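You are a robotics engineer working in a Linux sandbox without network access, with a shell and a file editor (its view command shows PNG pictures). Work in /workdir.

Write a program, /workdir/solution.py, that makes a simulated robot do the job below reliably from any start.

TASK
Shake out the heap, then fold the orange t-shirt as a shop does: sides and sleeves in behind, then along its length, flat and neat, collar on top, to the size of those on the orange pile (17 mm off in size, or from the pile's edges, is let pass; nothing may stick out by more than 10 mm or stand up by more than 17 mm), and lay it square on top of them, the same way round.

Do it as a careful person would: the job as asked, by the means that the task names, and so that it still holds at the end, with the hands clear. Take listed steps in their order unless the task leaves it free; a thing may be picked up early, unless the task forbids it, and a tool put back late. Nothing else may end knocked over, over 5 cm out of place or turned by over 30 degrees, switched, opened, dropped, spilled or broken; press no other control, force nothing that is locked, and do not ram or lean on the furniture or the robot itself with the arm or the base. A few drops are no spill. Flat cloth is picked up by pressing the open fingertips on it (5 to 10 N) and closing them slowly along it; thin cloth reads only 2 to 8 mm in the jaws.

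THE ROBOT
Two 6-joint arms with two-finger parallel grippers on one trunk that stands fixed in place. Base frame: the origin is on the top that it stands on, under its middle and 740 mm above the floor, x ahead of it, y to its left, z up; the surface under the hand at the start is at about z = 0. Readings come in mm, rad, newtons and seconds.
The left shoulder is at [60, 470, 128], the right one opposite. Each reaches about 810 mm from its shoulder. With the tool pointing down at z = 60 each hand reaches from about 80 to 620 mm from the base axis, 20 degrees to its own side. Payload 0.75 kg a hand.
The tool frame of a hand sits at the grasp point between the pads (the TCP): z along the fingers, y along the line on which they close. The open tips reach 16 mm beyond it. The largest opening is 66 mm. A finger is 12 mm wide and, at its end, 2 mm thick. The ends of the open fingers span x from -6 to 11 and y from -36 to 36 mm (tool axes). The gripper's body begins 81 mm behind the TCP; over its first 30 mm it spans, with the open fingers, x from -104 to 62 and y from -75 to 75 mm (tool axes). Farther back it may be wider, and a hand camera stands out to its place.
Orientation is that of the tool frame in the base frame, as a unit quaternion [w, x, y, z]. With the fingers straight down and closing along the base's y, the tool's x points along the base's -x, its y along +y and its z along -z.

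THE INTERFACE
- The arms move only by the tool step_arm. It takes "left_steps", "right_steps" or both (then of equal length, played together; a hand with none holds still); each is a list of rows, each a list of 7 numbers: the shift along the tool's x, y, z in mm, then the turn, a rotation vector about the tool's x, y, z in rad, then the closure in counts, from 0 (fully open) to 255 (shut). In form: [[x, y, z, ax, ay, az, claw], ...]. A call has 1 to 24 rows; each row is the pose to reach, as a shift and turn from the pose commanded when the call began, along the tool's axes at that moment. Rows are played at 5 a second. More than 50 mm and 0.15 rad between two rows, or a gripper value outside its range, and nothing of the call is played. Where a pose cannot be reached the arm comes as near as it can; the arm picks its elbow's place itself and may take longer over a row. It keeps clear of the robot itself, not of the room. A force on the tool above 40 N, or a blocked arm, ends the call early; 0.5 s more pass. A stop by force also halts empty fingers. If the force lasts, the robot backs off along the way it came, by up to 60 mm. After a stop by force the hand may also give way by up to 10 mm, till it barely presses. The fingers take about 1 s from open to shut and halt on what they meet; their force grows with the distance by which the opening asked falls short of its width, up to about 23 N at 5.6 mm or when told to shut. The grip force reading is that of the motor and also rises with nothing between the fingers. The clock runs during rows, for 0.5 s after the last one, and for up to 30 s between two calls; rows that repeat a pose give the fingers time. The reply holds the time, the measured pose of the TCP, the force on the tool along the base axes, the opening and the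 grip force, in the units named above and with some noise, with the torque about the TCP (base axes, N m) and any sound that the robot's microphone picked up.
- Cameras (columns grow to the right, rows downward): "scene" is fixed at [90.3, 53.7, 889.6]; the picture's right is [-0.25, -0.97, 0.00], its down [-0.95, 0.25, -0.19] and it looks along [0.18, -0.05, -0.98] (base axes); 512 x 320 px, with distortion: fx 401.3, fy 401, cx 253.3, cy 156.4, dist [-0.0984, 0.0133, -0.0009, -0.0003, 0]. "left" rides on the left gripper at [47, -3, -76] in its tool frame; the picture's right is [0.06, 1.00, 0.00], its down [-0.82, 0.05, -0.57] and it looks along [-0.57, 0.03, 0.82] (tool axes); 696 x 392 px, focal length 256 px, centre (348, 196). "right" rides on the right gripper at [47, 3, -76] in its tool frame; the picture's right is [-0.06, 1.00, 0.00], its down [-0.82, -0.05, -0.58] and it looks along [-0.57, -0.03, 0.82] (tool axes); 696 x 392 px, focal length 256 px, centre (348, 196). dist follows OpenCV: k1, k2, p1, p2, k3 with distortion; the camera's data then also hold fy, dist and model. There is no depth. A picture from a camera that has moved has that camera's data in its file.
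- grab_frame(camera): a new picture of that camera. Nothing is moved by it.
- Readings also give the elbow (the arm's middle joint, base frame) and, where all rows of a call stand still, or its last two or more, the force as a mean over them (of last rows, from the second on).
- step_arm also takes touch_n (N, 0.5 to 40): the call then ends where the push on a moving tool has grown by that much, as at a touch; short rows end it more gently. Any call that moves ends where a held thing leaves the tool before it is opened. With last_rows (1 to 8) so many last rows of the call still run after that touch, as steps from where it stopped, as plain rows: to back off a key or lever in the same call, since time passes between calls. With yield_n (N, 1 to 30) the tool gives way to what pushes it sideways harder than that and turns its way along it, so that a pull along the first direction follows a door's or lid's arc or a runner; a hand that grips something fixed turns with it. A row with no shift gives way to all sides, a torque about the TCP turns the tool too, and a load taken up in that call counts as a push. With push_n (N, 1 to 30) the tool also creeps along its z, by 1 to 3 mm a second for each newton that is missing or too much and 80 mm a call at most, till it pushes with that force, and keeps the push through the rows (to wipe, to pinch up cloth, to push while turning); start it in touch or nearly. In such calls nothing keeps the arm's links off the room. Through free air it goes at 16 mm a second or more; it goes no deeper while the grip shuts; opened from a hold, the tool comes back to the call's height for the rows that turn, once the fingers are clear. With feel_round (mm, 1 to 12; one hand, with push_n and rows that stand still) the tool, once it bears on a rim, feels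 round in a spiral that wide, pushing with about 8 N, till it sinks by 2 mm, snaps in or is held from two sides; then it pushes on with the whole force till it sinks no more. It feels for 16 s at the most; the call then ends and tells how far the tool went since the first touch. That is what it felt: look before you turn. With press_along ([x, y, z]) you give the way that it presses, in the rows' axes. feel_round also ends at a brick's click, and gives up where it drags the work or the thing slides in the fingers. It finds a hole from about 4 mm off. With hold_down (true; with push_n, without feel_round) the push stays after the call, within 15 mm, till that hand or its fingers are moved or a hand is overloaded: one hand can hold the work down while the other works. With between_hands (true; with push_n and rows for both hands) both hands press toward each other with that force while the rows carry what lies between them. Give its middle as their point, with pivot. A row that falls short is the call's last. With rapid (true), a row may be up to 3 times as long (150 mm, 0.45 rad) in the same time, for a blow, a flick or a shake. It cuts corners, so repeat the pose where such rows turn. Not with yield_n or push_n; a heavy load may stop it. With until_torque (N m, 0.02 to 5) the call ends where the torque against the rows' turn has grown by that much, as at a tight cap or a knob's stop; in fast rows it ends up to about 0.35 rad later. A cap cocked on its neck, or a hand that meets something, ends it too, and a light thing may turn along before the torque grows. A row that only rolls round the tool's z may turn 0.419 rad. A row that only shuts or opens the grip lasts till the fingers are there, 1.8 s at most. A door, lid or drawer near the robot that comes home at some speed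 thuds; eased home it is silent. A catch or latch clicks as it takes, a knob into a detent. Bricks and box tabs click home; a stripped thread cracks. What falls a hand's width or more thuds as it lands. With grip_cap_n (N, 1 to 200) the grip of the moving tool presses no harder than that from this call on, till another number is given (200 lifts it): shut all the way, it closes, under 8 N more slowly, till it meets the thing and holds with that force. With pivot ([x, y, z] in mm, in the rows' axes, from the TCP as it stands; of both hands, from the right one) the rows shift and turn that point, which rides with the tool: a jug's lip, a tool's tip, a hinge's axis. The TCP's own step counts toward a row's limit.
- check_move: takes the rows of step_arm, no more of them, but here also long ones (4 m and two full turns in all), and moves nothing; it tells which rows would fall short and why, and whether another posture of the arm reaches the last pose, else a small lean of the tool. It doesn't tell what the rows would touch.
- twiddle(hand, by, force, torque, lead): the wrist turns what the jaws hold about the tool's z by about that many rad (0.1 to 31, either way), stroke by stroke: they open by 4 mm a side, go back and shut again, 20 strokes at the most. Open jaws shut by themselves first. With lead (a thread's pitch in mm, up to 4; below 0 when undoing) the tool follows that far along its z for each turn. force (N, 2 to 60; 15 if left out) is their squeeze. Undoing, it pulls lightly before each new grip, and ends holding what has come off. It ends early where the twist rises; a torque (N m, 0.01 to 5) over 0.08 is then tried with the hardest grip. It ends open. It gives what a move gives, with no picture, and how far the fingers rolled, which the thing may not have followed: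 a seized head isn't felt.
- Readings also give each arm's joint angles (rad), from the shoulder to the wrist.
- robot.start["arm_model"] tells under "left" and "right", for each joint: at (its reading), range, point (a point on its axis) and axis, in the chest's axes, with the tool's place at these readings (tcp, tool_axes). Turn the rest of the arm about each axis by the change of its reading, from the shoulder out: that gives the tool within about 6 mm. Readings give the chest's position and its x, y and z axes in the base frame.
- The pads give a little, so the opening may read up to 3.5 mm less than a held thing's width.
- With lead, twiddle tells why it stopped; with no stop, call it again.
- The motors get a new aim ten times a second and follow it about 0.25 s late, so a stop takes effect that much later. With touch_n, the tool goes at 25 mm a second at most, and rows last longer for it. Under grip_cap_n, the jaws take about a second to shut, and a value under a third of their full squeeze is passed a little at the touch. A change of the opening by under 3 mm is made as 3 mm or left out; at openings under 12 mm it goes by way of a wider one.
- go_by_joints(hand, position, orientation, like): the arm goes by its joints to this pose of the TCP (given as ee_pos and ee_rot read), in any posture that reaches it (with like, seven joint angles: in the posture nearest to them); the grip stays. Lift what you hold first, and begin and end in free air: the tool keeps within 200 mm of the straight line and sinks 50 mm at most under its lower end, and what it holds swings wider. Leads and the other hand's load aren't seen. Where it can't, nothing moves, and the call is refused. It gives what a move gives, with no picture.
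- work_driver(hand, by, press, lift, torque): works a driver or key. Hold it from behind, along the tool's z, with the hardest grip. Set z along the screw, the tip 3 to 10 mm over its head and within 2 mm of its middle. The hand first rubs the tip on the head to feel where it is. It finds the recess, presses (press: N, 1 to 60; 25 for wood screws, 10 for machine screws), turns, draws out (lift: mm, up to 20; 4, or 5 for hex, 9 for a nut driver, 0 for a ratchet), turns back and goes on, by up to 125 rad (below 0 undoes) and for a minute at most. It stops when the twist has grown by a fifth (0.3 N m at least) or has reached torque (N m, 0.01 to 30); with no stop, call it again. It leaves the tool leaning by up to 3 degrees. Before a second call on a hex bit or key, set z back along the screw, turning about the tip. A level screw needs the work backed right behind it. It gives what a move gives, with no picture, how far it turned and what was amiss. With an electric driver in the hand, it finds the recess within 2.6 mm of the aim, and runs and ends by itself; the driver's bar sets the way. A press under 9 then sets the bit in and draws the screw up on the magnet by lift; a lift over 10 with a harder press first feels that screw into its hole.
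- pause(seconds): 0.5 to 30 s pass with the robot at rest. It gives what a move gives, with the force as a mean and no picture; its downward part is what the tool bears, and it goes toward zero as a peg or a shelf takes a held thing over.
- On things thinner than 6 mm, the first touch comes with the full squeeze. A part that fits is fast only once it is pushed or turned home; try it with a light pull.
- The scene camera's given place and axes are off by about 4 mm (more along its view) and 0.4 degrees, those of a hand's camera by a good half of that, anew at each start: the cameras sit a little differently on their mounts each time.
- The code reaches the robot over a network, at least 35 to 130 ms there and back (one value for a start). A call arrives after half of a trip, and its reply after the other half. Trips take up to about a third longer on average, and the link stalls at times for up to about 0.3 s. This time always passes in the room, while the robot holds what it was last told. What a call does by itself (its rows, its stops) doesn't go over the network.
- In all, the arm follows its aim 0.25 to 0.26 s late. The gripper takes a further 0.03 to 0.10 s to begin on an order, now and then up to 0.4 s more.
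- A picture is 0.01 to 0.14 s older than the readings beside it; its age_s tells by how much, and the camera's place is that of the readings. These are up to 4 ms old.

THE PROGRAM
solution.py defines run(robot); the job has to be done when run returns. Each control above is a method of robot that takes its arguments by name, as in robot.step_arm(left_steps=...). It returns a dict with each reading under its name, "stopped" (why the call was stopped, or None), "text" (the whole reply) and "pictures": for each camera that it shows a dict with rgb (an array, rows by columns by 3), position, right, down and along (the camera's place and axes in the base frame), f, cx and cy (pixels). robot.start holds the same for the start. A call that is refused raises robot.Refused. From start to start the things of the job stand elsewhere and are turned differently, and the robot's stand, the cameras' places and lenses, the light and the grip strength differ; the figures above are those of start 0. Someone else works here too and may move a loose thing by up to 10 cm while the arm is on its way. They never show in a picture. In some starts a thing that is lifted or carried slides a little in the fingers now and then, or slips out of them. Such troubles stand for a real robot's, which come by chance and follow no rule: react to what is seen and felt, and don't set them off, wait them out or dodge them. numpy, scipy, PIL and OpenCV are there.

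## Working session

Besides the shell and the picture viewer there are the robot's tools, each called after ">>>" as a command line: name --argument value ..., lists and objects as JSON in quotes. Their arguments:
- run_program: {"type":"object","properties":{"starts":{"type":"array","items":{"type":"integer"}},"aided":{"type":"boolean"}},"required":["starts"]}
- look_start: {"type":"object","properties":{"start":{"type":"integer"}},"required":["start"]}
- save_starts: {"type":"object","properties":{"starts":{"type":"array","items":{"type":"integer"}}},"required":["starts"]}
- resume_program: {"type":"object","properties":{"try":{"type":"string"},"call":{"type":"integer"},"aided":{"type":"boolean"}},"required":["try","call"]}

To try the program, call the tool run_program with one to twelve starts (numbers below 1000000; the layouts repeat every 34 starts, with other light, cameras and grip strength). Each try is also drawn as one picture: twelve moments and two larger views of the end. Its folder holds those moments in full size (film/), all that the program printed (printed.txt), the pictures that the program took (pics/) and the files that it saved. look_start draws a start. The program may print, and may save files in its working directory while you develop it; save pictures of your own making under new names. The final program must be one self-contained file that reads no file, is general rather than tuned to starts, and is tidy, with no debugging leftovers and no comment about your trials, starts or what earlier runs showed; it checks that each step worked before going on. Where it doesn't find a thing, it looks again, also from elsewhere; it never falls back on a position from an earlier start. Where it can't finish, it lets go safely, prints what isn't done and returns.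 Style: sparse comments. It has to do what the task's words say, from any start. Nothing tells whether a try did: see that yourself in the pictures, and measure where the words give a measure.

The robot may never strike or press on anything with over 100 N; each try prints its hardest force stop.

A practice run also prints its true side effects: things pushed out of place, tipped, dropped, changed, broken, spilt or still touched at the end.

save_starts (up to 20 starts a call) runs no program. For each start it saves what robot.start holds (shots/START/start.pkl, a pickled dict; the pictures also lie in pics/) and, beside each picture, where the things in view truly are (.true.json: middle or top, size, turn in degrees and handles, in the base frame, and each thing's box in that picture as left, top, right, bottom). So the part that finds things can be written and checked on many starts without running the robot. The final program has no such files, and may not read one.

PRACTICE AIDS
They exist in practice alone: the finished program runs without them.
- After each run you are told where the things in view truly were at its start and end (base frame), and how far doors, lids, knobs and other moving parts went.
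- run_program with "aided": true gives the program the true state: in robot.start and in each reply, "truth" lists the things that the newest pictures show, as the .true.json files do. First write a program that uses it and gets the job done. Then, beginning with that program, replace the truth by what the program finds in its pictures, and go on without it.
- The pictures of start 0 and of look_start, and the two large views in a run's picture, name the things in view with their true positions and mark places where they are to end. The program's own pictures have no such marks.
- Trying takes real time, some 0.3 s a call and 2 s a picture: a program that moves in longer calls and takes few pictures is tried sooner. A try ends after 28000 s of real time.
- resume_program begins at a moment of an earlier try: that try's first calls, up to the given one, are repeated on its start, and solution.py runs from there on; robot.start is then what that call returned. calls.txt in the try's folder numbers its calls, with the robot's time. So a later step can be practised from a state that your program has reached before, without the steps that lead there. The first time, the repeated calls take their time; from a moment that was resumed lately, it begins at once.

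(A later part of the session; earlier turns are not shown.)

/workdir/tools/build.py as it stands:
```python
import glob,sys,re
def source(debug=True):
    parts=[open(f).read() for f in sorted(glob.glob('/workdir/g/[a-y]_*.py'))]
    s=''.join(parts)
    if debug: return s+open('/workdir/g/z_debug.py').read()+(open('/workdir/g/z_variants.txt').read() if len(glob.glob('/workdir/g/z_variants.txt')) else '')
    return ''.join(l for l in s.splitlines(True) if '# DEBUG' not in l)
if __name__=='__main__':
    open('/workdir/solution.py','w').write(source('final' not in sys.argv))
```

```bash
cd /workdir; cat g/b_see.py g/c_find.py; cat tools/fake3.py; cat tools/ed.py
```

```text
def project(cam, P):
    P = P - cam["position"]
    z = np.maximum(P @ cam["along"], 1e-3)
    x, y = P @ cam["right"] / z, P @ cam["down"] / z
    if cam.get("dist") is not None:
        k1, k2, p1, p2, k3 = cam["dist"]
        r2 = np.minimum(x * x + y * y, 2.0)
        g = 1 + r2 * (k1 + r2 * (k2 + r2 * k3))
        x, y = x * g + 2 * p1 * x * y + p2 * (r2 + 2 * x * x), y * g + p1 * (r2 + 2 * y * y) + 2 * p2 * x * y
    return np.stack([cam["f"] * x + cam["cx"], cam.get("fy", cam["f"]) * y + cam["cy"]], -1)


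def patch(centre, radius, res=2.0, yaw=0.0):
    """A square grid of table points; its first index runs along `yaw`, its second to the left of that."""
    k = np.arange(-radius, radius + res / 2, res)
    return centre + k[:, None, None] * heading(yaw) + k[None, :, None] * left_of(heading(yaw))


def depth_in(P, centre, yaw, size):
    """How far points lie inside a rectangle; negative outside it."""
    d = heading(yaw)
    a, b = size[0] / 2 - abs((P - centre) @ d), size[1] / 2 - abs((P - centre) @ left_of(d))
    return np.where((a < 0) & (b < 0), -np.hypot(a, b), np.minimum(a, b))


def climb(score, start, steps, rounds=5):
    """Pattern search for the maximum of `score`."""
    x, best = np.array(start, float), score(np.array(start, float))
    for steps in np.multiply.outer(0.5 ** np.arange(rounds), np.diag(steps)):
        for _ in range(12):
            value, y = max(((score(x + s), x + s) for s in (*steps, *-steps)), key=lambda o: o[0])
            if value <= best:
                break
            best, x = value, y
    return x, best


class Picture:
    """A camera picture sorted into layers: +1 where orange (or blue), -1 where not, 0 where the robot hides it."""

    def __init__(self, cam):
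        self.cam = cam
        rgb = cv2.GaussianBlur(cam["rgb"].astype(np.float32), (0, 0), 0.7) + 3
        warm, bright = np.log(rgb[..., 0] / rgb[..., 2]), rgb.max(-1)
        light = np.percentile(bright, 85)
        plain = (bright > 0.45 * light) & (warm > -0.25) & (warm < 0.5)
        warm -= np.median(warm[plain]) if plain.sum() > 500 else 0.1
        orange, blue = np.clip((warm - 0.45) / 0.25, -1, 1), np.clip((-warm - 0.25) / 0.12, -1, 1)
        dark = (bright < 0.36 * light) & (orange < 0.5) & ((blue < 0.5) | (bright < 0.2 * light))
        dark = cv2.dilate(cv2.morphologyEx(dark.astype(np.uint8), cv2.MORPH_OPEN, np.ones((3, 3))), np.ones((5, 5)))
        seen = 1 - dark.astype(np.float32)
        self.layers = {"orange": orange * seen, "blue": blue * seen, "seen": seen, "light": np.log(rgb[..., 0])}

    def at(self, P, z, layer="orange"):
        uv = project(self.cam, np.stack(np.broadcast_arrays(P[..., 0], P[..., 1], z), -1)).clip(-9, 9999).astype(np.float32)
        uv = uv.reshape(-1, P.shape[-2] if P.ndim > 1 else 1, 2)
        return cv2.remap(self.layers[layer], uv, None, cv2.INTER_LINEAR).reshape(P.shape[:-1])

    def lifted(self, P, z, to):
        """Where the sight lines to points at height z pass the height `to`."""
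        eye = self.cam["position"]
        return eye[:2] + (P - eye[:2]) * (eye[2] - to) / (eye[2] - z)


class Map:
    """Pictures read as one map of cloth that reaches from z - half to z + half: +1 on it, -1 off it, 0 where none shows it."""

    def __init__(self, pictures, z, half=0.0, pile=None):
        self.pictures, self.z, self.half, self.pile = list(pictures), z, half, pile

    def at(self, P, layer="orange"):
        found, unseen = np.zeros(P.shape[:-1], np.float32), np.ones(P.shape[:-1], bool)
        for picture in self.pictures:
            value, seen = picture.at(P, self.z, layer), picture.at(P, self.z, "seen") > 0.99
            if self.half and layer == "orange":
                value = np.minimum(*(picture.at(P, self.z + k * self.half) for k in (-1, 1)))
            if self.pile and layer == "orange":
                size = (self.pile.origin, self.pile.yaw, PILE + 38)
                value[np.maximum(depth_in(P, *size), depth_in(picture.lifted(P, self.z, PILE_TOP), *size)) > 0] = -1
            found[unseen & seen] = value[unseen & seen]
            unseen &= ~seen
        return found

    def add(self, picture, centre):
        """Adds a hand's picture, its camera turned so that it agrees with the others round `centre`."""
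        P, cam = patch(centre, 200, 5.0), picture.cam
        known = self.at(P)

        def agreement(turn):
            Q = Rotation.from_rotvec(turn).as_matrix()
            picture.cam = {**cam, **{k: Q @ cam[k] for k in ("right", "down", "along")}}
            return (picture.at(P, self.z) * known - abs(picture.at(P, self.z) * known)).sum() - 3e3 * turn @ turn

        agreement(climb(agreement, (0, 0, 0), (0.04, 0.04, 0.04))[0])
        self.pictures.append(picture)

    def shows(self, P):
        return self.at(P, "seen") > 0.5

    def rim(self, inside, out, far=120):
        """Where the cloth ends on the way from `inside` along `out`; None if that is not seen."""
        s = self.at(inside + np.arange(0, far, 1.0)[:, None] * out)
        off = np.flatnonzero(np.convolve(s < -0.3, np.ones(6), "valid") == 6)
        on = np.flatnonzero(s[:off[0]] > 0.2) if len(off) else []
        if not len(on) or off[0] - on[-1] > 8:
            return None
        return inside + (on[-1] + off[0]) / 2 * out

    def edge(self, inside, out, half, far=120):
        """A straight piece of outline as (point, outward normal), sought across +-half; None if not seen."""
        along = left_of(out)
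        found = [self.rim(inside + s * along, out, far) for s in np.linspace(-half, half, 21)]
        found = np.array([p - inside for p in found if p is not None]).reshape(-1, 2)
        if len(found) < 8:
            return None
        s, d = found @ along, found @ out
        i, j = np.triu_indices(len(s), 3)
        slope = np.median((d[j] - d[i]) / (s[j] - s[i]))
        return inside + np.median(d - slope * s) * out, unit(out - slope * along)

    def outline(self, centre, radius, res=1.5):
        """The outline of the largest piece of cloth round `centre`; None if there is none."""
        mask = cv2.morphologyEx((self.at(patch(centre, radius, res)) > 0).astype(np.uint8), cv2.MORPH_OPEN, np.ones((3, 3)))
        largest = max(cv2.findContours(mask, cv2.RETR_EXTERNAL, cv2.CHAIN_APPROX_NONE)[0], key=cv2.contourArea, default=None)
        if largest is None or cv2.contourArea(largest) * res**2 < 2500:
            return None
        return largest[:, 0, ::-1] * res - radius + centre


class Overlay:
    """A picture read as a map of a folded shirt that is partly on the pile; orange that the bare pile showed tells nothing."""

    def __init__(self, picture, bare, surface):
        self.pictures, self.surface = (picture, bare), surface

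    def at(self, P):
        levels = [[picture.at(P, self.surface(P) + z) for picture in self.pictures] for z in (6, 24)]
        return np.minimum(*(np.where(before > -0.6, np.minimum(now, 0), now) for now, before in levels))


def meet(a, b):
    return np.linalg.solve(np.array([a[1], b[1]]), [a[0] @ a[1], b[0] @ b[1]])


def shift_between(wide, close, centre, guess, reach=28, radius=70):
    """How far from its place in `wide` the outline round `centre` lies in `close`."""
    near = patch(centre, radius)
    known = (wide.at(near) * np.exp(-norm(near - centre) ** 2 / (2 * 36.0**2))).astype(np.float32)
    shifts, best = patch(vec(0, 0), reach), (-np.inf, guess)
    for yaw in (0, -0.05, 0.05, -0.1, 0.1):
        seen = close.at(patch(centre + guess, radius + reach, yaw=yaw))
        fit = cv2.matchTemplate(seen, known, cv2.TM_CCORR) - cv2.matchTemplate(abs(seen), abs(known), cv2.TM_CCORR)
        fit = fit / (abs(known).sum() + 1) - 5e-5 * norm(shifts) ** 2 - 0.6 * yaw**2
        k = np.unravel_index(fit.argmax(), fit.shape)
        if fit[k] > best[0]:
            best = fit[k], guess + turned(shifts[k], yaw)
    return best[1]


def follow(before, after, F, guess, first, last, doubt):
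    """Where the cloth between two stations along F has gone from one map to the next, expected within `doubt` of the guess."""
    s, t = np.meshgrid(np.arange(first, last, 3.0), np.arange(-130, 131, 3.0))
    known = before.at(F.at(s, t))

    def frame(x):
        return guess.moved(x[0], x[1], (x[1] - x[2]) / 200)

    def score(x):
        both = known * after.at(frame(x).at(s, t))
        return (both - abs(both)).sum() - 20 * norm(vec(x[0], x[1], x[2] - x[1]) / doubt) ** 2

    starts = [(0, t * doubt[1], t * doubt[1] + k * doubt[2]) for t in (-1, 0, 1) for k in (-1.5, 0, 1.5)]
    return frame(climb(score, max(starts, key=lambda x: score(vec(*x))), (12, 12, 12))[0])


def find_limit(picture):
    """How far ahead the table reaches and whether a wall stands there; None if that is not seen."""
    xs = np.arange(400, 800, 2.0)
    P = np.stack(np.meshgrid(xs, np.arange(-420, 420, 6.0), indexing="ij"), -1)
    bare = (picture.at(P, 0) < -0.99) & (picture.at(P, 0, "blue") < -0.5)
    slope = np.diff(picture.at(P, 0, "light"), axis=0)
    light = np.cumsum([np.median(s[m]) if m.sum() > 5 else 0 for s, m in zip(slope, bare[1:] & bare[:-1])])
    fallen = np.flatnonzero(light[:-18] - light[18:] > 0.15)
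    if not len(fallen):
        return None
    k = fallen[0] + 18
    low = k + np.argmin(light[k:k + 12])
    if light[k - 6] - light[k] > 0.12 and light[low:low + 12].max() - light[low] < 0.06:
        return xs[k], False
    return xs[low], True


def spot_pile(pictures):
    """A rough place for the pile, by the blue board under it; None if no board is in view."""
    P, T = patch(vec(200, 0), 700, 6.0), patch(vec(0, 0), 198, 6.0)
    view = Map(pictures, 15)
    orange, blue = view.at(P), view.at(P, "blue")
    bare = ((orange < 0) & (blue < 0)).astype(np.float32)
    if (blue > 0.5).sum() < 25:
        return None
    best = (0, None)
    for yaw in np.arange(0, math.pi, 0.13):
        board, shirts = (np.clip(depth_in(T, 0, yaw, size) / 6 + 0.5, 0, 1).astype(np.float32) for size in (BOARD, PILE))
        rim, middle, wrong = (cv2.matchTemplate(a, b, cv2.TM_CCORR) for a, b in (
            (blue.clip(0), 2 * board - 3 * shirts), (orange.clip(0), shirts), (bare, board)))
        fit = np.minimum(rim + 0.3 * middle, 4 * np.minimum(rim, middle)) - wrong
        k = np.unravel_index(fit.argmax(), fit.shape)
        if fit[k] > best[0]:
            best = fit[k], Frame(P[k[0] + 33, k[1] + 33], yaw)
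    return best[1]


def fit_pile(picture, guess):
    """The pile's frame that best explains its silhouette, and the share of that which is seen."""
    P = patch(guess.origin, 200, 2.5)
    P = P[abs(depth_in(P, guess.origin, guess.yaw, PILE)) < 60]
    seen, levels = picture.at(P[None], 30)[0], [picture.lifted(P, 30, z) for z in (19, 41)]

    def frame(x):
        return Frame(guess.origin + x[:2], guess.yaw + x[2] / 100)

    def score(x):
        F = frame(x)
        depth = np.maximum(*(depth_in(Q, F.origin, F.yaw, PILE - 36) for Q in levels)) + 18
        return seen @ np.clip(depth / 4, -1, 1) - 0.02 * (x * x) @ (1, 1, 3)

    F = frame(climb(score, (0, 0, 0), (8, 8, 6))[0])
    rim = abs(depth_in(P, F.origin, F.yaw, PILE)) < 12
    return F, float((picture.at(P[None], 30, "seen")[0][rim] > 0.5).mean()) if rim.any() else 0.0


def toward_collar(picture, pile):
    """The pile's frame with v toward the collar, which is the end that shows dark lines."""
    lines = []
    for F in (pile, Frame(pile.origin, wrap(pile.yaw + math.pi))):
        P = patch(F.at(0, 60), 36, 1.5, F.yaw)
        light = picture.at(P, PILE_TOP, "light")
        light = cv2.GaussianBlur(light, (0, 0), 1.5) - cv2.GaussianBlur(light, (0, 0), 5)
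        cloth = cv2.erode(picture.at(P, PILE_TOP), np.ones((17, 17))) > 0.5
        lines.append((light[cloth].std() if cloth.mean() > 0.2 else 0.015, F))
    log("collar lines", [round(float(v), 4) for v, _ in lines])  # DEBUG
    return max(lines, key=lambda o: o[0])[1]


def farthest_ends(outline):
    hull = cv2.convexHull(outline.astype(np.float32))[:, 0].astype(float)
    i, j = np.unravel_index(norm(hull[:, None] - hull).argmax(), (len(hull),) * 2)
    return hull[i], hull[j]


def corner(view, tip, radius=32):
    """The middle of the cloth round a corner of its outline."""
    P = patch(tip, radius)
    P = P[(view.at(P) > 0) & (norm(P - tip) < radius)]
    return P.mean(0) if len(P) else tip


def fit_shirt(view, guess):
    """The frame (origin in the middle of the hem) that fits the shirt's far half, and how well, up to 1."""
    line = np.array([(0, 0), HEM, ARMPIT, CUFF_LOW, CUFF, SEAM, COLLAR])
    marks, signs = [], []
    for a, b, weight in zip(line, line[1:], (0.7, 1, 0.3, 0.3, 0.5, 1)):
        along = a + np.arange(0, 1, 6 / norm(b - a))[:, None] * (b - a)
        for off in (-26, -14, -5, 5, 14, 26):
            marks.append(along + off * left_of(unit(b - a)))
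            signs.append(np.full(len(along), -weight * np.sign(off)))
    marks, signs = np.concatenate(marks), np.concatenate(signs)
    middle = guess.at(200, 120)

    def frame(x):
        return Frame(middle + x[:2] + turned(guess.origin - middle, x[2] / 200), guess.yaw + x[2] / 200)

    def score(x):
        return view.at(frame(x).at(*marks.T)) @ signs / abs(signs).sum()

    starts = sorted(itertools.product(range(-100, 101, 25), range(-100, 101, 25), range(-120, 121, 30)), key=lambda x: -score(vec(*x)))
    x, fit = max((climb(score, x, (10, 10, 10), 4) for x in starts[:4]), key=lambda o: o[1])
    return frame(x), fit


def find_hem(view, outline):
    """The two corners of the hem and the way from it into the shirt; None unless it lies free."""
    hull, found = cv2.approxPolyDP(cv2.convexHull(outline.astype(np.float32)), 3, True)[:, 0].astype(float), []
    for a, b in itertools.permutations(hull, 2):
        F = Frame((a + b) / 2, angle_of(b - a))
        if not 260 < norm(b - a) < 340 or F.of(outline)[0].min() < -40:
            continue
        hem = view.edge(F.at(45, 0), -F.u, 125, 80)
        sides = [view.edge(F.at(36, k * 110), k * F.v, 20, 80) for k in (-1, 1)]
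        if hem and all(sides) and max(abs(side[1] @ hem[1]) for side in sides) < 0.5:
            corners = [meet(hem, side) for side in sides]
            gaps = [norm(outline - p).min() for p in (*corners, *np.linspace(*corners, 7))]
            found.append((max(gaps) + abs(norm(corners[0] - corners[1]) - 2 * HEM[1]) / 2, corners, -hem[1]))
    flaw, corners, inward = min(found, key=lambda o: o[0], default=(99, None, None))
    log("hem flaw", round(flaw))  # DEBUG
    return (corners, inward) if flaw < 36 else None


def collar_point(outline, F, t):
    """The point of the collar that stands out most, looked for about `t` from the frame's axis."""
    s, across = F.of(outline)
    return outline[np.argmax(np.where(abs(across - t) < 32, s + 0.05 * across, -1e9))]


def neckline(view, point, F):
    """How clearly the deep neckline of the shirt's front runs from the collar's far point."""
    best = 0.0
    for skew, depth in itertools.product((-0.15, 0, 0.15), (56, 64, 72)):
        G = Frame(point, F.yaw + skew)
        r, a = np.meshgrid(np.linspace(0.65, 1.4, 26), np.linspace(0.4, 1.15, 16))
        P = G.at(-depth * r * np.sin(a), 56 * (r * np.cos(a) - 1))
        light = cv2.blur(view.at(P, "light"), (3, 3))
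        for k in range(9, 16):
            dip = np.minimum(light[:, k - 7:k - 3].max(1), light[:, k + 4:k + 8].max(1)) - light[:, k]
            best = max(best, np.percentile(dip, 25))
    return best
# kinematic stand-in with drawn pictures, to catch crashes and unreachable poses before a real try
import sys,pickle,json,numpy as np,os,cv2,types,time,traceback,io,contextlib
sys.path.insert(0,'/workdir/tools')
from scipy.spatial.transform import Rotation as Ro
import build,glib
CAM={'left':([47,-3,-76],[.06,1,0],[-.82,.05,-.57],[-.57,.03,.82]),'right':([47,3,-76],[-.06,1,0],[-.82,-.05,-.58],[-.57,-.03,.82])}
PILES={2:(20,-252,-3),8:(-40,-235,0),23:(-40,-250,0),24:(-96,-222,18),25:(-85,-200,0),26:(33,-202,-6),27:(-70,-235,-5)}
OR=(190,110,55)
class Fake:
    class Refused(Exception):pass
    def __init__(s,n,S):
        s.S=S;s.start=pickle.load(open(f'/workdir/shots/{n}/start.pkl','rb'));T=glib.truth(n)
        s.r=dict(s.start);s.t=0;s.c={};s.path=[];s.cloth=[];s.hook=None;s.cpu=0
        for h in('left','right'):
            w,x,y,z=s.r[h+'_ee_rot'];s.c[h]=(np.array(s.r[h+'_ee_pos']),Ro.from_quat([x,y,z,w]).as_matrix())
        p=[t for t in T if t['name'].startswith('folded') and t['centre'][2]>30]
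        x,y,a=(*p[0]['centre'][:2],p[0]['yaw']+90) if p else PILES[n%34]
        s.pile=S.Frame((x,y),np.radians(a))
        s.limit,s.wall=S.find_limit(S.Picture(glib.cam(f'/workdir/shots/{n}/pics/000_scene.png')))
        K=np.array(T[0]['own_corners'])[2:,:2];c=K.mean(0);d=(K[0]-c)*1.04;e=S.left_of(d)*.75
        s.cloth=[np.array([c+d,c+.5*d+.7*e,c+e,c-.5*d+.7*e,c-d,c-.5*d-.7*e,c-e,c+.5*d-.7*e])];s.lines=[]
    def step_arm(s,left_steps=None,right_steps=None,**o):
        r=dict(s.r);r['text']='';n=0;r['stopped']=None
        json.dumps([left_steps,right_steps,o])
        for h,st in(('left',left_steps),('right',right_steps)):
            if not st:continue
            n=len(st);assert n<=24
            p,R=s.c[h];pp,pR=p,R;k=3 if o.get('rapid') else 1
            for row in st:
                q=p+R@row[:3];Q=R@Ro.from_rotvec(row[3:6]).as_matrix()
                assert np.linalg.norm(q-pp)<=50*k and Ro.from_matrix(pR.T@Q).magnitude()<=.15*k and 0<=row[6]<=255
                pp,pR=q,Q
            floor=50 if s.S.depth_in((q+16*Q[:,2])[:2],s.pile.origin,s.pile.yaw,(229,189))>0 else 0
            if 'push_n' in o:
                way=Q@o.get('press_along',np.array([0,0,1.]));q=q+way*(floor+16*-Q[2,2]-9-q[2])/way[2]
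            s.c[h]=(q,Q);w=max(6,66*(1-row[6]/255));low=q[2]+16*Q[2,2]-w/2*abs(Q[2,1])+3-floor
            x,y,z,ww=Ro.from_matrix(Q).as_quat();r[h+'_ee_pos']=np.round(q+[0,0,3-min(low,0)],1).tolist();r[h+'_ee_rot']=[ww,x,y,z];r[h+'_opening']=round(w,1)
            r[h+'_force']=[0,0,3.5-min(low,0)]
        s.t+=n*.2+.6;r['time']=s.t;r['text']='time';s.r=r;return r
    def grab_frame(s,camera):
        t0=time.process_time()
        if s.hook:s.hook(camera)
        s.t+=.12;c=dict(s.start['pictures'][camera]);S=s.S
        if camera!='scene':
            Q=s.c[camera][1];o,a,b,d=map(np.array,CAM[camera]);c.update(position=np.array(s.r[camera+'_ee_pos'])+Q@o,right=Q@a,down=Q@b,along=Q@d)
        H,W=c['rgb'].shape[:2];uv=np.stack(np.meshgrid(np.arange(W),np.arange(H)),-1).reshape(-1,1,2).astype(float)
        K=np.array([[c['f'],0,c['cx']],[0,c.get('fy',c['f']),c['cy']],[0,0,1]])
        nn=cv2.undistortPoints(uv,K,None if c.get('dist') is None else np.array(c['dist'],float)).reshape(H,W,2)
        D=nn[...,:1]*np.array(c['right'])+nn[...,1:]*np.array(c['down'])+np.array(c['along']);e=np.array(c['position'])
        on=lambda z:(e+D*((z-e[2])/np.minimum(D[...,2],-1e-3))[...,None])[...,:2]
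        im=np.zeros((H,W,3),np.uint8);im[:]=(140,138,128);P=on(0)
        im[P[...,0]>s.limit-(6 if s.wall else 0)]=(100,99,92)
        if s.wall: im[P[...,0]>s.limit+6]=(135,133,124)
        im[S.depth_in(on(8),s.pile.origin,s.pile.yaw,S.BOARD)>0]=(60,90,125)
        m=np.zeros((2000,2000),np.uint8)
        for poly in s.cloth: cv2.fillPoly(m,[np.round(poly+1000).astype(np.int32)],255)
        for l in s.lines: cv2.polylines(m,[np.round(l+1000).astype(np.int32)],False,160,4)
        m=cv2.remap(m,np.clip(on(5)+1000,0,1999).astype(np.float32),None,cv2.INTER_LINEAR)
        im[m>100]=(np.array(OR)*(m[m>100,None]/255)).astype(np.uint8)
        for z in (19,30,41): im[S.depth_in(on(z),s.pile.origin,s.pile.yaw,S.PILE)>0]=OR
        P=on(50);im[(abs(S.norm(P-s.pile.at(0,115))-55)<3)&(S.depth_in(P,s.pile.origin,s.pile.yaw,S.PILE)>0)]=(150,85,42)
        c['rgb']=im;s.cpu+=time.process_time()-t0
        return {'pictures':{camera:c}}
def plot(S,f,n):
    j=S.JOB[0];im=np.full((290,400,3),255,np.uint8)
    px=lambda P:np.round(np.stack([(600-P[...,1])/3,(660-P[...,0])/3],-1)).astype(np.int32)
    def poly(F,P,c,t=1): cv2.polylines(im,[px(F.at(*np.array(P,float).T))],True,c,t,cv2.LINE_AA)
    box=lambda a,b:[(-a,-b),(a,-b),(a,b),(-a,b)]
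    for p,r in(((0,0),45),((60,470),90),((60,-470),90),((60,470),65),((60,-470),65)): cv2.circle(im,tuple(map(int,px(np.array(p)))),r//3,(0,0,0),1)
    y=int((660-j.room.limit)/3);cv2.line(im,(0,y),(400,y),(0,0,0),3 if j.room.wall else 1)
    poly(j.room.pile,box(115,140),(200,100,0));poly(j.room.pile,box(94,114),(0,100,255),2)
    half=np.array([S.HEM,S.ARMPIT,S.CUFF_LOW,S.CUFF,S.SEAM,S.COLLAR,S.NAPE]);whole=np.r_[half,half[::-1]*[1,-1]]
    poly(j.spread_at,whole,(0,170,0));poly(j.folded_at,whole.clip((0,-92),999),(0,0,220))
    if len(S.JOB)>2:
        F,home,run,via,lead,axle=S.JOB[-1];R=[(0,-93),(0,93),(215,93),(215,-93)];poly(F,R,(200,0,200),2)
        Gs=S.spaced(S.route(F,home.moved(run),via,lead,axle));P=[F.origin]+[G.origin for G in Gs]+[home.origin]
        for G in Gs[::-5]: poly(G,R,(220,170,220))
        cv2.polylines(im,[px(np.array(P))],False,(120,0,120),1,cv2.LINE_AA)
    cv2.putText(im,str(n),(5,20),0,.7,(0,0,0),2);cv2.rectangle(im,(0,0),(399,289),(128,128,128));cv2.imwrite('plan.png',im)
def dry(n):
    d=f'/tmp/fk/{n}';os.makedirs(d,exist_ok=True);os.chdir(d)
    for f in('log.txt','data.jsonl'):open(f,'w').close()
    S=types.ModuleType('S');exec(compile(build.source(),'all','exec'),S.__dict__);S.VAR['rounds']=int(os.environ.get('ROUNDS',1));S.VAR['accept']=-99 if 'ROUNDS' in os.environ else 14;S.VAR['cap']=999
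    f=Fake(n,S);J=S.Job
    half=np.array([S.HEM,S.ARMPIT,S.CUFF_LOW,S.CUFF,S.SEAM,S.COLLAR,S.NAPE]);whole=np.r_[half,half[::-1]*[1,-1]]
    def draw(job,F,P,lines=()):
        f.cloth=[F.at(*np.array(P,float).T)*job.flip[:2]];f.lines=[F.at(*np.array(l).T)*job.flip[:2] for l in lines]
    def after(name,fn):
        old=getattr(J,name)
        def new(job,*a):
            r=old(job,*a);fn(job,r);return r
        setattr(J,name,new)
    after('shake_out',lambda j,r:draw(j,j.shaken_at,[(150,54),(-155,54),(-155,200),(-230,280),(230,280),(150,200)]))
    after('spread',lambda j,r:draw(j,j.spread_at,whole))
    after('turn_over',lambda j,r:draw(j,j.folded_at,whole.clip((0,-92),999)))
    def strip(j,r):
        draw(j,j.folded_at,whole.clip((0,-92),(999,92)))
        def hook(cam):
            if cam=='scene' and j.holding:
                F=j.folded_at;drag=F.of(j.cmd['left'].tip[:2])[0]-375
                draw(j,S.Frame(F.at(drag,0),F.yaw),whole.clip((0,-92),(250,92)));f.drag=drag;f.hook=None
        f.hook=hook
    after('second_fold',strip)
    def stack(j,F): draw(j,F.moved(-197),whole.clip((197,-92),(999,92)))
    after('third_fold',lambda j,r:stack(j,r.moved(-116)))
    after('tow',lambda j,r:stack(j,j.place(226)))
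    after('take_off',lambda j,r:draw(j,j.shaken_at,[(150,54),(-100,54),(-100,200),(150,200)]))
    t=time.process_time();out=io.StringIO()
    try:
        with contextlib.redirect_stdout(out): S.run(f)
    except Exception: out.write(traceback.format_exc()[-700:])
    try: plot(S,f,n)
    except Exception as e: out.write(repr(e))
    L=open('log.txt').read().split('\n');tg='';res=[]
    for l in L:
        if l.startswith('=='):tg=l[3:].rsplit(' ',1)[0]
        if 'TIGHT' in l and tg and int(l.split()[2])<-3: res.append(tg+':'+l[9:])
    pl=' '.join(l.strip()[6:].replace('cost ','c') for l in L if 'place' in l)
    return f"{n} t={f.t:.0f} cpu={time.process_time()-t-f.cpu:.1f} lim {f.limit:.0f} pile {f.pile.origin.round()} {pl} {[l for l in L if l.startswith(('drag','last stop','tow','    hidden'))]} strains {[int(l.split()[-1]) for l in L if 'strain' in l]}\n"+''.join('      '+r+'\n' for r in res)+out.getvalue()
if __name__=='__main__':
    from multiprocessing import Pool
    ns=[int(a) for a in sys.argv[1:]] or list(range(34))
    with Pool(min(len(ns),os.cpu_count())) as p:
        for r in p.imap(dry,ns): print(r,end='')
    from mont import mont
    mont([cv2.imread(f'/tmp/fk/{n}/plan.png') for n in ns],6,'/workdir/view/a.png',['']*len(ns))
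def sub(f,a,b,n=1):
    s=open(f).read(); assert s.count(a)>=1,(f,a); open(f,'w').write(s.replace(a,b) if n==0 else s.replace(a,b,n))
def between(f,a,b,new):
    s=open(f).read(); i=s.index(a); j=s.index(b,i); open(f,'w').write(s[:i]+new+s[j:])
```

```bash
cd /workdir; ls runs | tail -30; time (OMP_NUM_THREADS=1 python3 tools/fake3.py 2>&1 | cut -c1-330)
```

```text
029_start553
029_start554
029_start556
029_start557
029_start564
029_start568
031_start578
031_start579
031_start581
031_start583
031_start586
031_start588
031_start590
031_start595
031_start597
031_start599
031_start602
031_start609
033_start616
033_start623
033_start625
033_start627
033_start628
033_start634
033_start637
033_start638
033_start639
033_start640
033_start642
033_start645
0 t=219 cpu=14.6 lim 646 pile [  99. -257.] [ 215. -150.] 0.3 c0 [ 252. -340.] -0.1 c10 [ 406. -264.] 0.44 c64 ['drag 150 cost 35', 'last stop 0.0 0.66', 'tow run 50 lead 140 axle 160.0 via [60  0] cost 75 strain 20 askew 0.0 radius 88'] strains [6, 0, 0, 0, 0, 11, 0, 88, 1, 6]
1 t=217 cpu=13.9 lim 562 pile [345. 298.] [ 215. -150.] 0.3 c0 [ 252. -340.] -0.1 c10 [ 306. -336.] 0.17 c69 ['drag 150 cost 42', 'last stop 0.0 0.66', 'tow run 25 lead 140 axle 96.0 via [-240  120] cost 134 strain 20 askew 0.01 radius 100'] strains [5, 0, 0, 0, 0, 6, 0, 100, 1, 5]
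2 t=227 cpu=14.1 lim 598 pile [  20. -252.] [ 165. -150.] 0.3 c4 [ 252. -340.] -0.1 c10 [ 270. -318.] 0.1 c69 ['drag 130 cost 45', 'last stop 0.0 0.66', 'tow run 200 lead 140 axle 160.0 via [120   0] cost 71 strain 20 askew 0.0 radius 46'] strains [4, 0, 0, 0, 0, 5, 0, 46, 2, 4]
3 t=218 cpu=13.7 lim 742 pile [ 150. -202.] [ 215. -150.] 0.3 c0 [ 270. -372.] -0.1 c13 [ 438. -350.] 0.44 c78 ['drag 190 cost 44', 'last stop 0.0 0.66', 'tow run 25 lead 140 axle 160.0 via [0 0] cost 65 strain 10 askew 0.01 radius 86'] strains [5, 4, 0, 0, 0, 7, 0, 86, 2, 5]
4 t=224 cpu=14.5 lim 550 pile [  -7. -217.] [ 115. -150.] 0.3 c8 [ 270. -358.] -0.1 c11 [ 270. -314.] 0.1 c84 ['drag 170 cost 49', 'last stop 0.0 0.66', 'tow run 200 lead 60 axle 160.0 via [   0 -120] cost 54 strain 1 askew 0.0 radius 46'] strains [4, 0, 0, 0, 0, 14, 0, 46, 1, 4]
5 t=222 cpu=14.2 lim 552 pile [341. 236.] [ 215. -150.] 0.1 c6 [ 206. -358.] -0.23 c16 [ 356. -382.] 0.23 c81 ['drag 210 cost 47', 'last stop 0.0 0.66', 'tow run 75 lead 140 axle 160.0 via [  60 -180] cost 72 strain 10 askew 0.0 radius 72'] strains [6, 0, 0, 0, 0, 8, 0, 72, 1, 6]
6 t=227 cpu=14.6 lim 542 pile [314. 333.] [ 215. -150.] 0.3 c0 [ 252. -340.] -0.1 c10 [ 306. -336.] 0.17 c69 ['drag 150 cost 43', 'last stop 10.0 0.66', 'tow run 25 lead 140 axle 96.0 via [-180 -120] cost 128 strain 30 askew 0.0 radius 73'] strains [5, 0, 0, 0, 0, 6, 0, 73, 1, 5]
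      towing: right -35 row 1 [[357.0, 252.0, 77.0]]
      landed: right -22 row 1 [[370.0, 146.0, 213.0]]
7 t=228 cpu=14.5 lim 504 pile [315. 154.] [ 183. -250.] 0.3 c13 [ 220. -404.] -0.1 c27 [ 320. -418.] 0.3 c100 ['drag 230 cost 50', 'last stop 0.0 0.66', 'tow run 50 lead 140 axle 160.0 via [-60 -60] cost 106 strain 11 askew 0.0 radius 48'] strains [7, 14, 2, 0, 0, 6, 0, 48, 1, 7]
8 t=220 cpu=15.3 lim 548 pile [ -40. -235.] [ 115. -150.] 0.3 c8 [ 252. -340.] -0.1 c10 [ 270. -300.] 0.23 c76 ['drag 170 cost 49', 'last stop 0.0 0.66', 'tow run 50 lead 140 axle 160.0 via [120   0] cost 67 strain 13 askew 0.0 radius 91'] strains [2, 0, 0, 0, 0, 1, 5, 91, 1, 2]
9 t=222 cpu=15.1 lim 690 pile [  78. -217.] [ 215. -150.] 0.3 c0 [ 270. -358.] -0.1 c11 [ 306. -350.] 0.17 c74 ['drag 210 cost 43', 'last stop 0.0 0.66', 'tow run 25 lead 140 axle 160.0 via [  60 -120] cost 78 strain 14 askew 0.04 radius 96'] strains [5, 5, 0, 0, 0, 6, 0, 96, 1, 5]
10 t=223 cpu=15.2 lim 742 pile [ 120. -252.] [ 215. -150.] 0.3 c0 [ 270. -358.] -0.1 c11 [ 406. -282.] 0.44 c67 ['drag 110 cost 36', 'last stop 0.0 0.66', 'tow run 75 lead 140 axle 160.0 via [  60 -120] cost 75 strain 20 askew 0.0 radius 77'] strains [6, 6, 0, 0, 0, 3, 0, 77, 2, 6]
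11 t=223 cpu=15.3 lim 752 pile [ 181. -209.] [ 215. -168.] 0.24 c4 [ 270. -354.] -0.03 c13 [ 438. -350.] 0.44 c78 ['drag 250 cost 42', 'last stop 0.0 0.66', 'tow run 25 lead 140 axle 160.0 via [  0 -60] cost 93 strain 20 askew 0.03 radius 53'] strains [6, 0, 0, 0, 0, 7, 0, 53, 1, 6]
12 t=220 cpu=15.1 lim 556 pile [321. 254.] [ 215. -150.] 0.3 c0 [ 252. -340.] -0.1 c10 [ 306. -332.] 0.17 c70 ['drag 150 cost 45', 'last stop 0.0 0.66', 'tow run 50 lead 140 axle 160.0 via [-180    0] cost 95 strain 20 askew 0.0 radius 47'] strains [6, 0, 0, 0, 0, 5, 0, 47, 1, 6]
13 t=221 cpu=14.8 lim 560 pile [324. 267.] [ 215. -150.] 0.3 c0 [ 252. -340.] -0.1 c10 [ 306. -332.] 0.17 c70 ['drag 150 cost 45', 'last stop 0.0 0.66', 'tow run 25 lead 140 axle 160.0 via [-240  120] cost 88 strain 20 askew 0.0 radius 59'] strains [6, 0, 0, 0, 0, 5, 0, 59, 1, 6]
14 t=236 cpu=16.6 lim 742 pile [ 190. -245.] [ 215. -168.] 0.24 c4 [ 220. -340.] -0.16 c12 [ 306. -350.] 0.17 c80 ['    hidden [ 490. -242.]', '    hidden [ 444. -314.]', '    hidden [ 444. -314.]', 'drag 210 cost 44', 'last stop 0.0 0.66', 'tow run 25 lead 140 axle 160.0 via [   0 -120] cost 88 strain 20 askew 0.05 radius 68'] 
15 t=225 cpu=15.4 lim 514 pile [252. 191.] [ 215. -168.] 0.17 c7 [ 238. -390.] -0.1 c18 [ 338. -382.] 0.23 c86 ['drag 210 cost 47', 'last stop 0.0 0.66', 'tow run 50 lead 140 axle 160.0 via [ 60 -60] cost 99 strain 10 askew 0.0 radius 39'] strains [6, 25, 0, 0, 0, 7, 0, 39, 1, 6]
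16 t=227 cpu=14.8 lim 698 pile [  89. -270.] [ 215. -150.] 0.3 c0 [ 252. -340.] -0.1 c10 [ 270. -300.] 0.1 c69 ['drag 110 cost 47', 'last stop 0.0 0.66', 'tow run 75 lead 140 axle 160.0 via [60 60] cost 84 strain 27 askew 0.0 radius 56'] strains [6, 0, 0, 0, 0, 4, 0, 56, 2, 6]
17 t=225 cpu=14.8 lim 742 pile [ 164. -238.] [ 215. -150.] 0.3 c0 [ 270. -372.] -0.1 c13 [ 402. -300.] 0.37 c68 ['drag 210 cost 42', 'last stop 0.0 0.66', 'tow run 25 lead 140 axle 160.0 via [  60 -120] cost 118 strain 28 askew 0.07 radius 43'] strains [6, 4, 0, 0, 0, 4, 0, 43, 1, 6]
18 t=223 cpu=13.9 lim 534 pile [  -3. -210.] [ 115. -150.] 0.3 c9 [ 256. -372.] -0.1 c13 [ 306. -300.] 0.37 c93 ['drag 210 cost 48', 'last stop 0.0 0.66', 'tow run 75 lead 140 axle 160.0 via [0 0] cost 62 strain 10 askew 0.0 radius 69'] strains [4, 0, 0, 0, 0, 6, 7, 4, 4, 69, 1, 4]
19 t=224 cpu=14.8 lim 598 pile [   6. -219.] [ 165. -150.] 0.3 c4 [ 238. -376.] -0.16 c16 [ 288. -314.] 0.1 c69 ['drag 170 cost 45', 'last stop 0.0 0.66', 'tow run 75 lead 140 axle 160.0 via [  60 -180] cost 55 strain 10 askew 0.0 radius 118'] strains [4, 4, 0, 0, 0, 6, 0, 118, 1, 4]
20 t=226 cpu=14.5 lim 552 pile [351. 309.] [ 215. -150.] 0.3 c0 [ 252. -340.] -0.1 c10 [ 306. -336.] 0.17 c69 ['drag 150 cost 43', 'last stop 20.0 0.66', 'tow run 75 lead 60 axle 160.0 via [-240    0] cost 93 strain 26 askew 0.0 radius 40'] strains [5, 0, 0, 0, 0, 6, 0, 40, 1, 5]
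21 t=224 cpu=14.5 lim 554 pile [309. 376.] [ 215. -150.] 0.3 c0 [ 252. -340.] -0.1 c10 [ 306. -336.] 0.17 c69 ['drag 150 cost 42', 'last stop 100.0 0.66', 'tow run 50 lead 140 axle 160.0 via [ -60 -120] cost 73 strain 20 askew 0.0 radius 52'] strains [5, 0, 0, 0, 0, 6, 0, 52, 1, 5]
22 t=228 cpu=13.9 lim 554 pile [331. 136.] [ 183. -250.] 0.3 c14 [ 184. -440.] -0.24 c32 [ 334. -418.] 0.36 c115 ['drag 230 cost 55', 'last stop 0.0 0.66', 'tow run 25 lead 140 axle 160.0 via [-180   60] cost 110 strain 5 askew 0.0 radius 71'] strains [7, 1, 2, 7, 0, 12, 0, 71, 1, 7]
23 t=245 cpu=15.4 lim 546 pile [ -40. -250.] [ 115. -150.] 0.3 c8 [ 252. -340.] -0.1 c13 [ 270. -300.] 0.23 c79 ['    hidden [ 184. -298.]', '    hidden [ 192. -302.]', '    hidden [ 192. -302.]', '    hidden [ 190. -300.]', 'drag 170 cost 49', 'last stop 0.0 0.66', 'tow run 75 lead 140 axle 160.0 via [  60 -180] cost 62 strain 
24 t=237 cpu=14.4 lim 496 pile [ -96. -222.] [  65. -168.] 0.3 c12 [ 188. -304.] -0.16 c14 [ 234. -282.] 0.23 c96 ['drag 110 cost 61', 'last stop 120.0 0.33', 'tow run 75 lead 60 axle 160.0 via [ 60 120] cost 52 strain 44 askew 0.0 radius 134'] strains [1, 0, 2, 0, 0, 0, 17, 4, 4, 134, 2, 15, 1]
      towed: right -14 row 10 [[13.0, 38.0, 76.0]]
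      towed: right -8 row 0 [[-7.0, 39.0, 82.0]]
25 t=241 cpu=14.3 lim 532 pile [ -85. -200.] [  97. -150.] 0.3 c9 [ 206. -322.] -0.16 c13 [ 270. -300.] 0.23 c78 ['drag 170 cost 49', 'last stop 50.0 0.5', 'tow run 200 lead 140 axle 160.0 via [120  60] cost 57 strain 0 askew 0.0 radius 39'] strains [2, 0, 0, 0, 0, 1, 6, 39, 1, 44, 2]
      towing: right -6 row 1 [[-132.0, 49.0, 76.0]]
      towing: right -47 row 6 [[-144.0, 50.0, 74.0]]
      towed: right -9 row 2 [[-151.0, 51.0, 67.0]]
      towed: right -13 row 0 [[-151.0, 51.0, 90.0]]
      landed: right -19 row 1 [[-147.0, 54.0, 100.0]]
      landed: right -37 row 7 [[142.0, -21.0, 213.0]]
26 t=220 cpu=14.6 lim 650 pile [  33. -202.] [ 215. -150.] 0.3 c0 [ 270. -354.] -0.1 c11 [ 306. -350.] 0.17 c74 ['drag 210 cost 44', 'last stop 0.0 0.66', 'tow run 50 lead 140 axle 160.0 via [  60 -180] cost 72 strain 10 askew 0.0 radius 79'] strains [4, 0, 0, 0, 0, 6, 0, 79, 1, 4]
all:1285: RuntimeWarning: divide by zero encountered in divide
27 t=243 cpu=15.5 lim 540 pile [ -70. -235.] [ 115. -150.] 0.3 c8 [ 252. -340.] -0.1 c10 [ 270. -300.] 0.23 c74 ['drag 170 cost 49', 'last stop 20.0 0.66', 'tow run 75 lead 140 axle 160.0 via [120 -60] cost 69 strain 10 askew 0.0 radius 78'] strains [2, 0, 0, 0, 0, 1, 6, 2, 78, 1, 2]
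28 t=224 cpu=14.8 lim 548 pile [351. 392.] [ 215. -150.] 0.3 c0 [ 252. -340.] -0.1 c10 [ 306. -336.] 0.17 c69 ['drag 150 cost 43', 'last stop 110.0 0.66', 'tow run 25 lead 60 axle 160.0 via [-240   60] cost 84 strain 30 askew 0.0 radius 47'] strains [4, 0, 0, 0, 0, 6, 0, 47, 1, 4]
29 t=219 cpu=14.7 lim 606 pile [  46. -238.] [ 183. -150.] 0.3 c3 [ 252. -340.] -0.1 c10 [ 320. -318.] 0.23 c69 ['drag 190 cost 45', 'last stop 0.0 0.66', 'tow run 25 lead 140 axle 160.0 via [ 60 -60] cost 59 strain 14 askew 0.02 radius 146'] strains [5, 0, 0, 0, 0, 4, 0, 146, 1, 5]
30 t=224 cpu=13.4 lim 552 pile [327. 384.] [ 215. -150.] 0.3 c0 [ 252. -340.] -0.1 c10 [ 306. -336.] 0.17 c69 ['drag 150 cost 43', 'last stop 80.0 0.66', 'tow run 25 lead 140 axle 96.0 via [-120  -60] cost 119 strain 66 askew 0.0 radius 95'] strains [5, 0, 0, 0, 0, 6, 0, 95, 1, 5]
31 t=226 cpu=14.8 lim 760 pile [ 199. -219.] [ 233. -150.] 0.24 c3 [ 284. -372.] -0.03 c23 [ 434. -350.] 0.43 c81 ['    hidden [ 236. -299.]', 'drag 230 cost 44', 'last stop 0.0 0.66', 'tow run 75 lead 60 axle 160.0 via [   0 -120] cost 69 strain 10 askew 0.0 radius 50'] strains [6, 0, 0, 6, 0, 0, 6, 0, 50, 2, 6]
32 t=228 cpu=13.3 lim 558 pile [351. 156.] [ 183. -214.] 0.3 c13 [ 220. -404.] -0.1 c29 [ 320. -418.] 0.3 c99 ['drag 270 cost 49', 'last stop 0.0 0.66', 'tow run 25 lead 140 axle 160.0 via [-120   60] cost 118 strain 10 askew 0.01 radius 50'] strains [7, 26, 0, 0, 0, 19, 0, 50, 1, 7]
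33 t=223 cpu=13.2 lim 594 pile [ -23. -249.] [ 165. -150.] 0.3 c4 [ 252. -340.] -0.1 c10 [ 270. -300.] 0.1 c69 ['drag 150 cost 46', 'last stop 0.0 0.66', 'tow run 50 lead 140 axle 160.0 via [180  60] cost 65 strain 14 askew 0.0 radius 72'] strains [2, 0, 0, 0, 0, 4, 0, 72, 1, 2]
real	6m13.884s
user	11m38.442s
sys	0m20.437s
```

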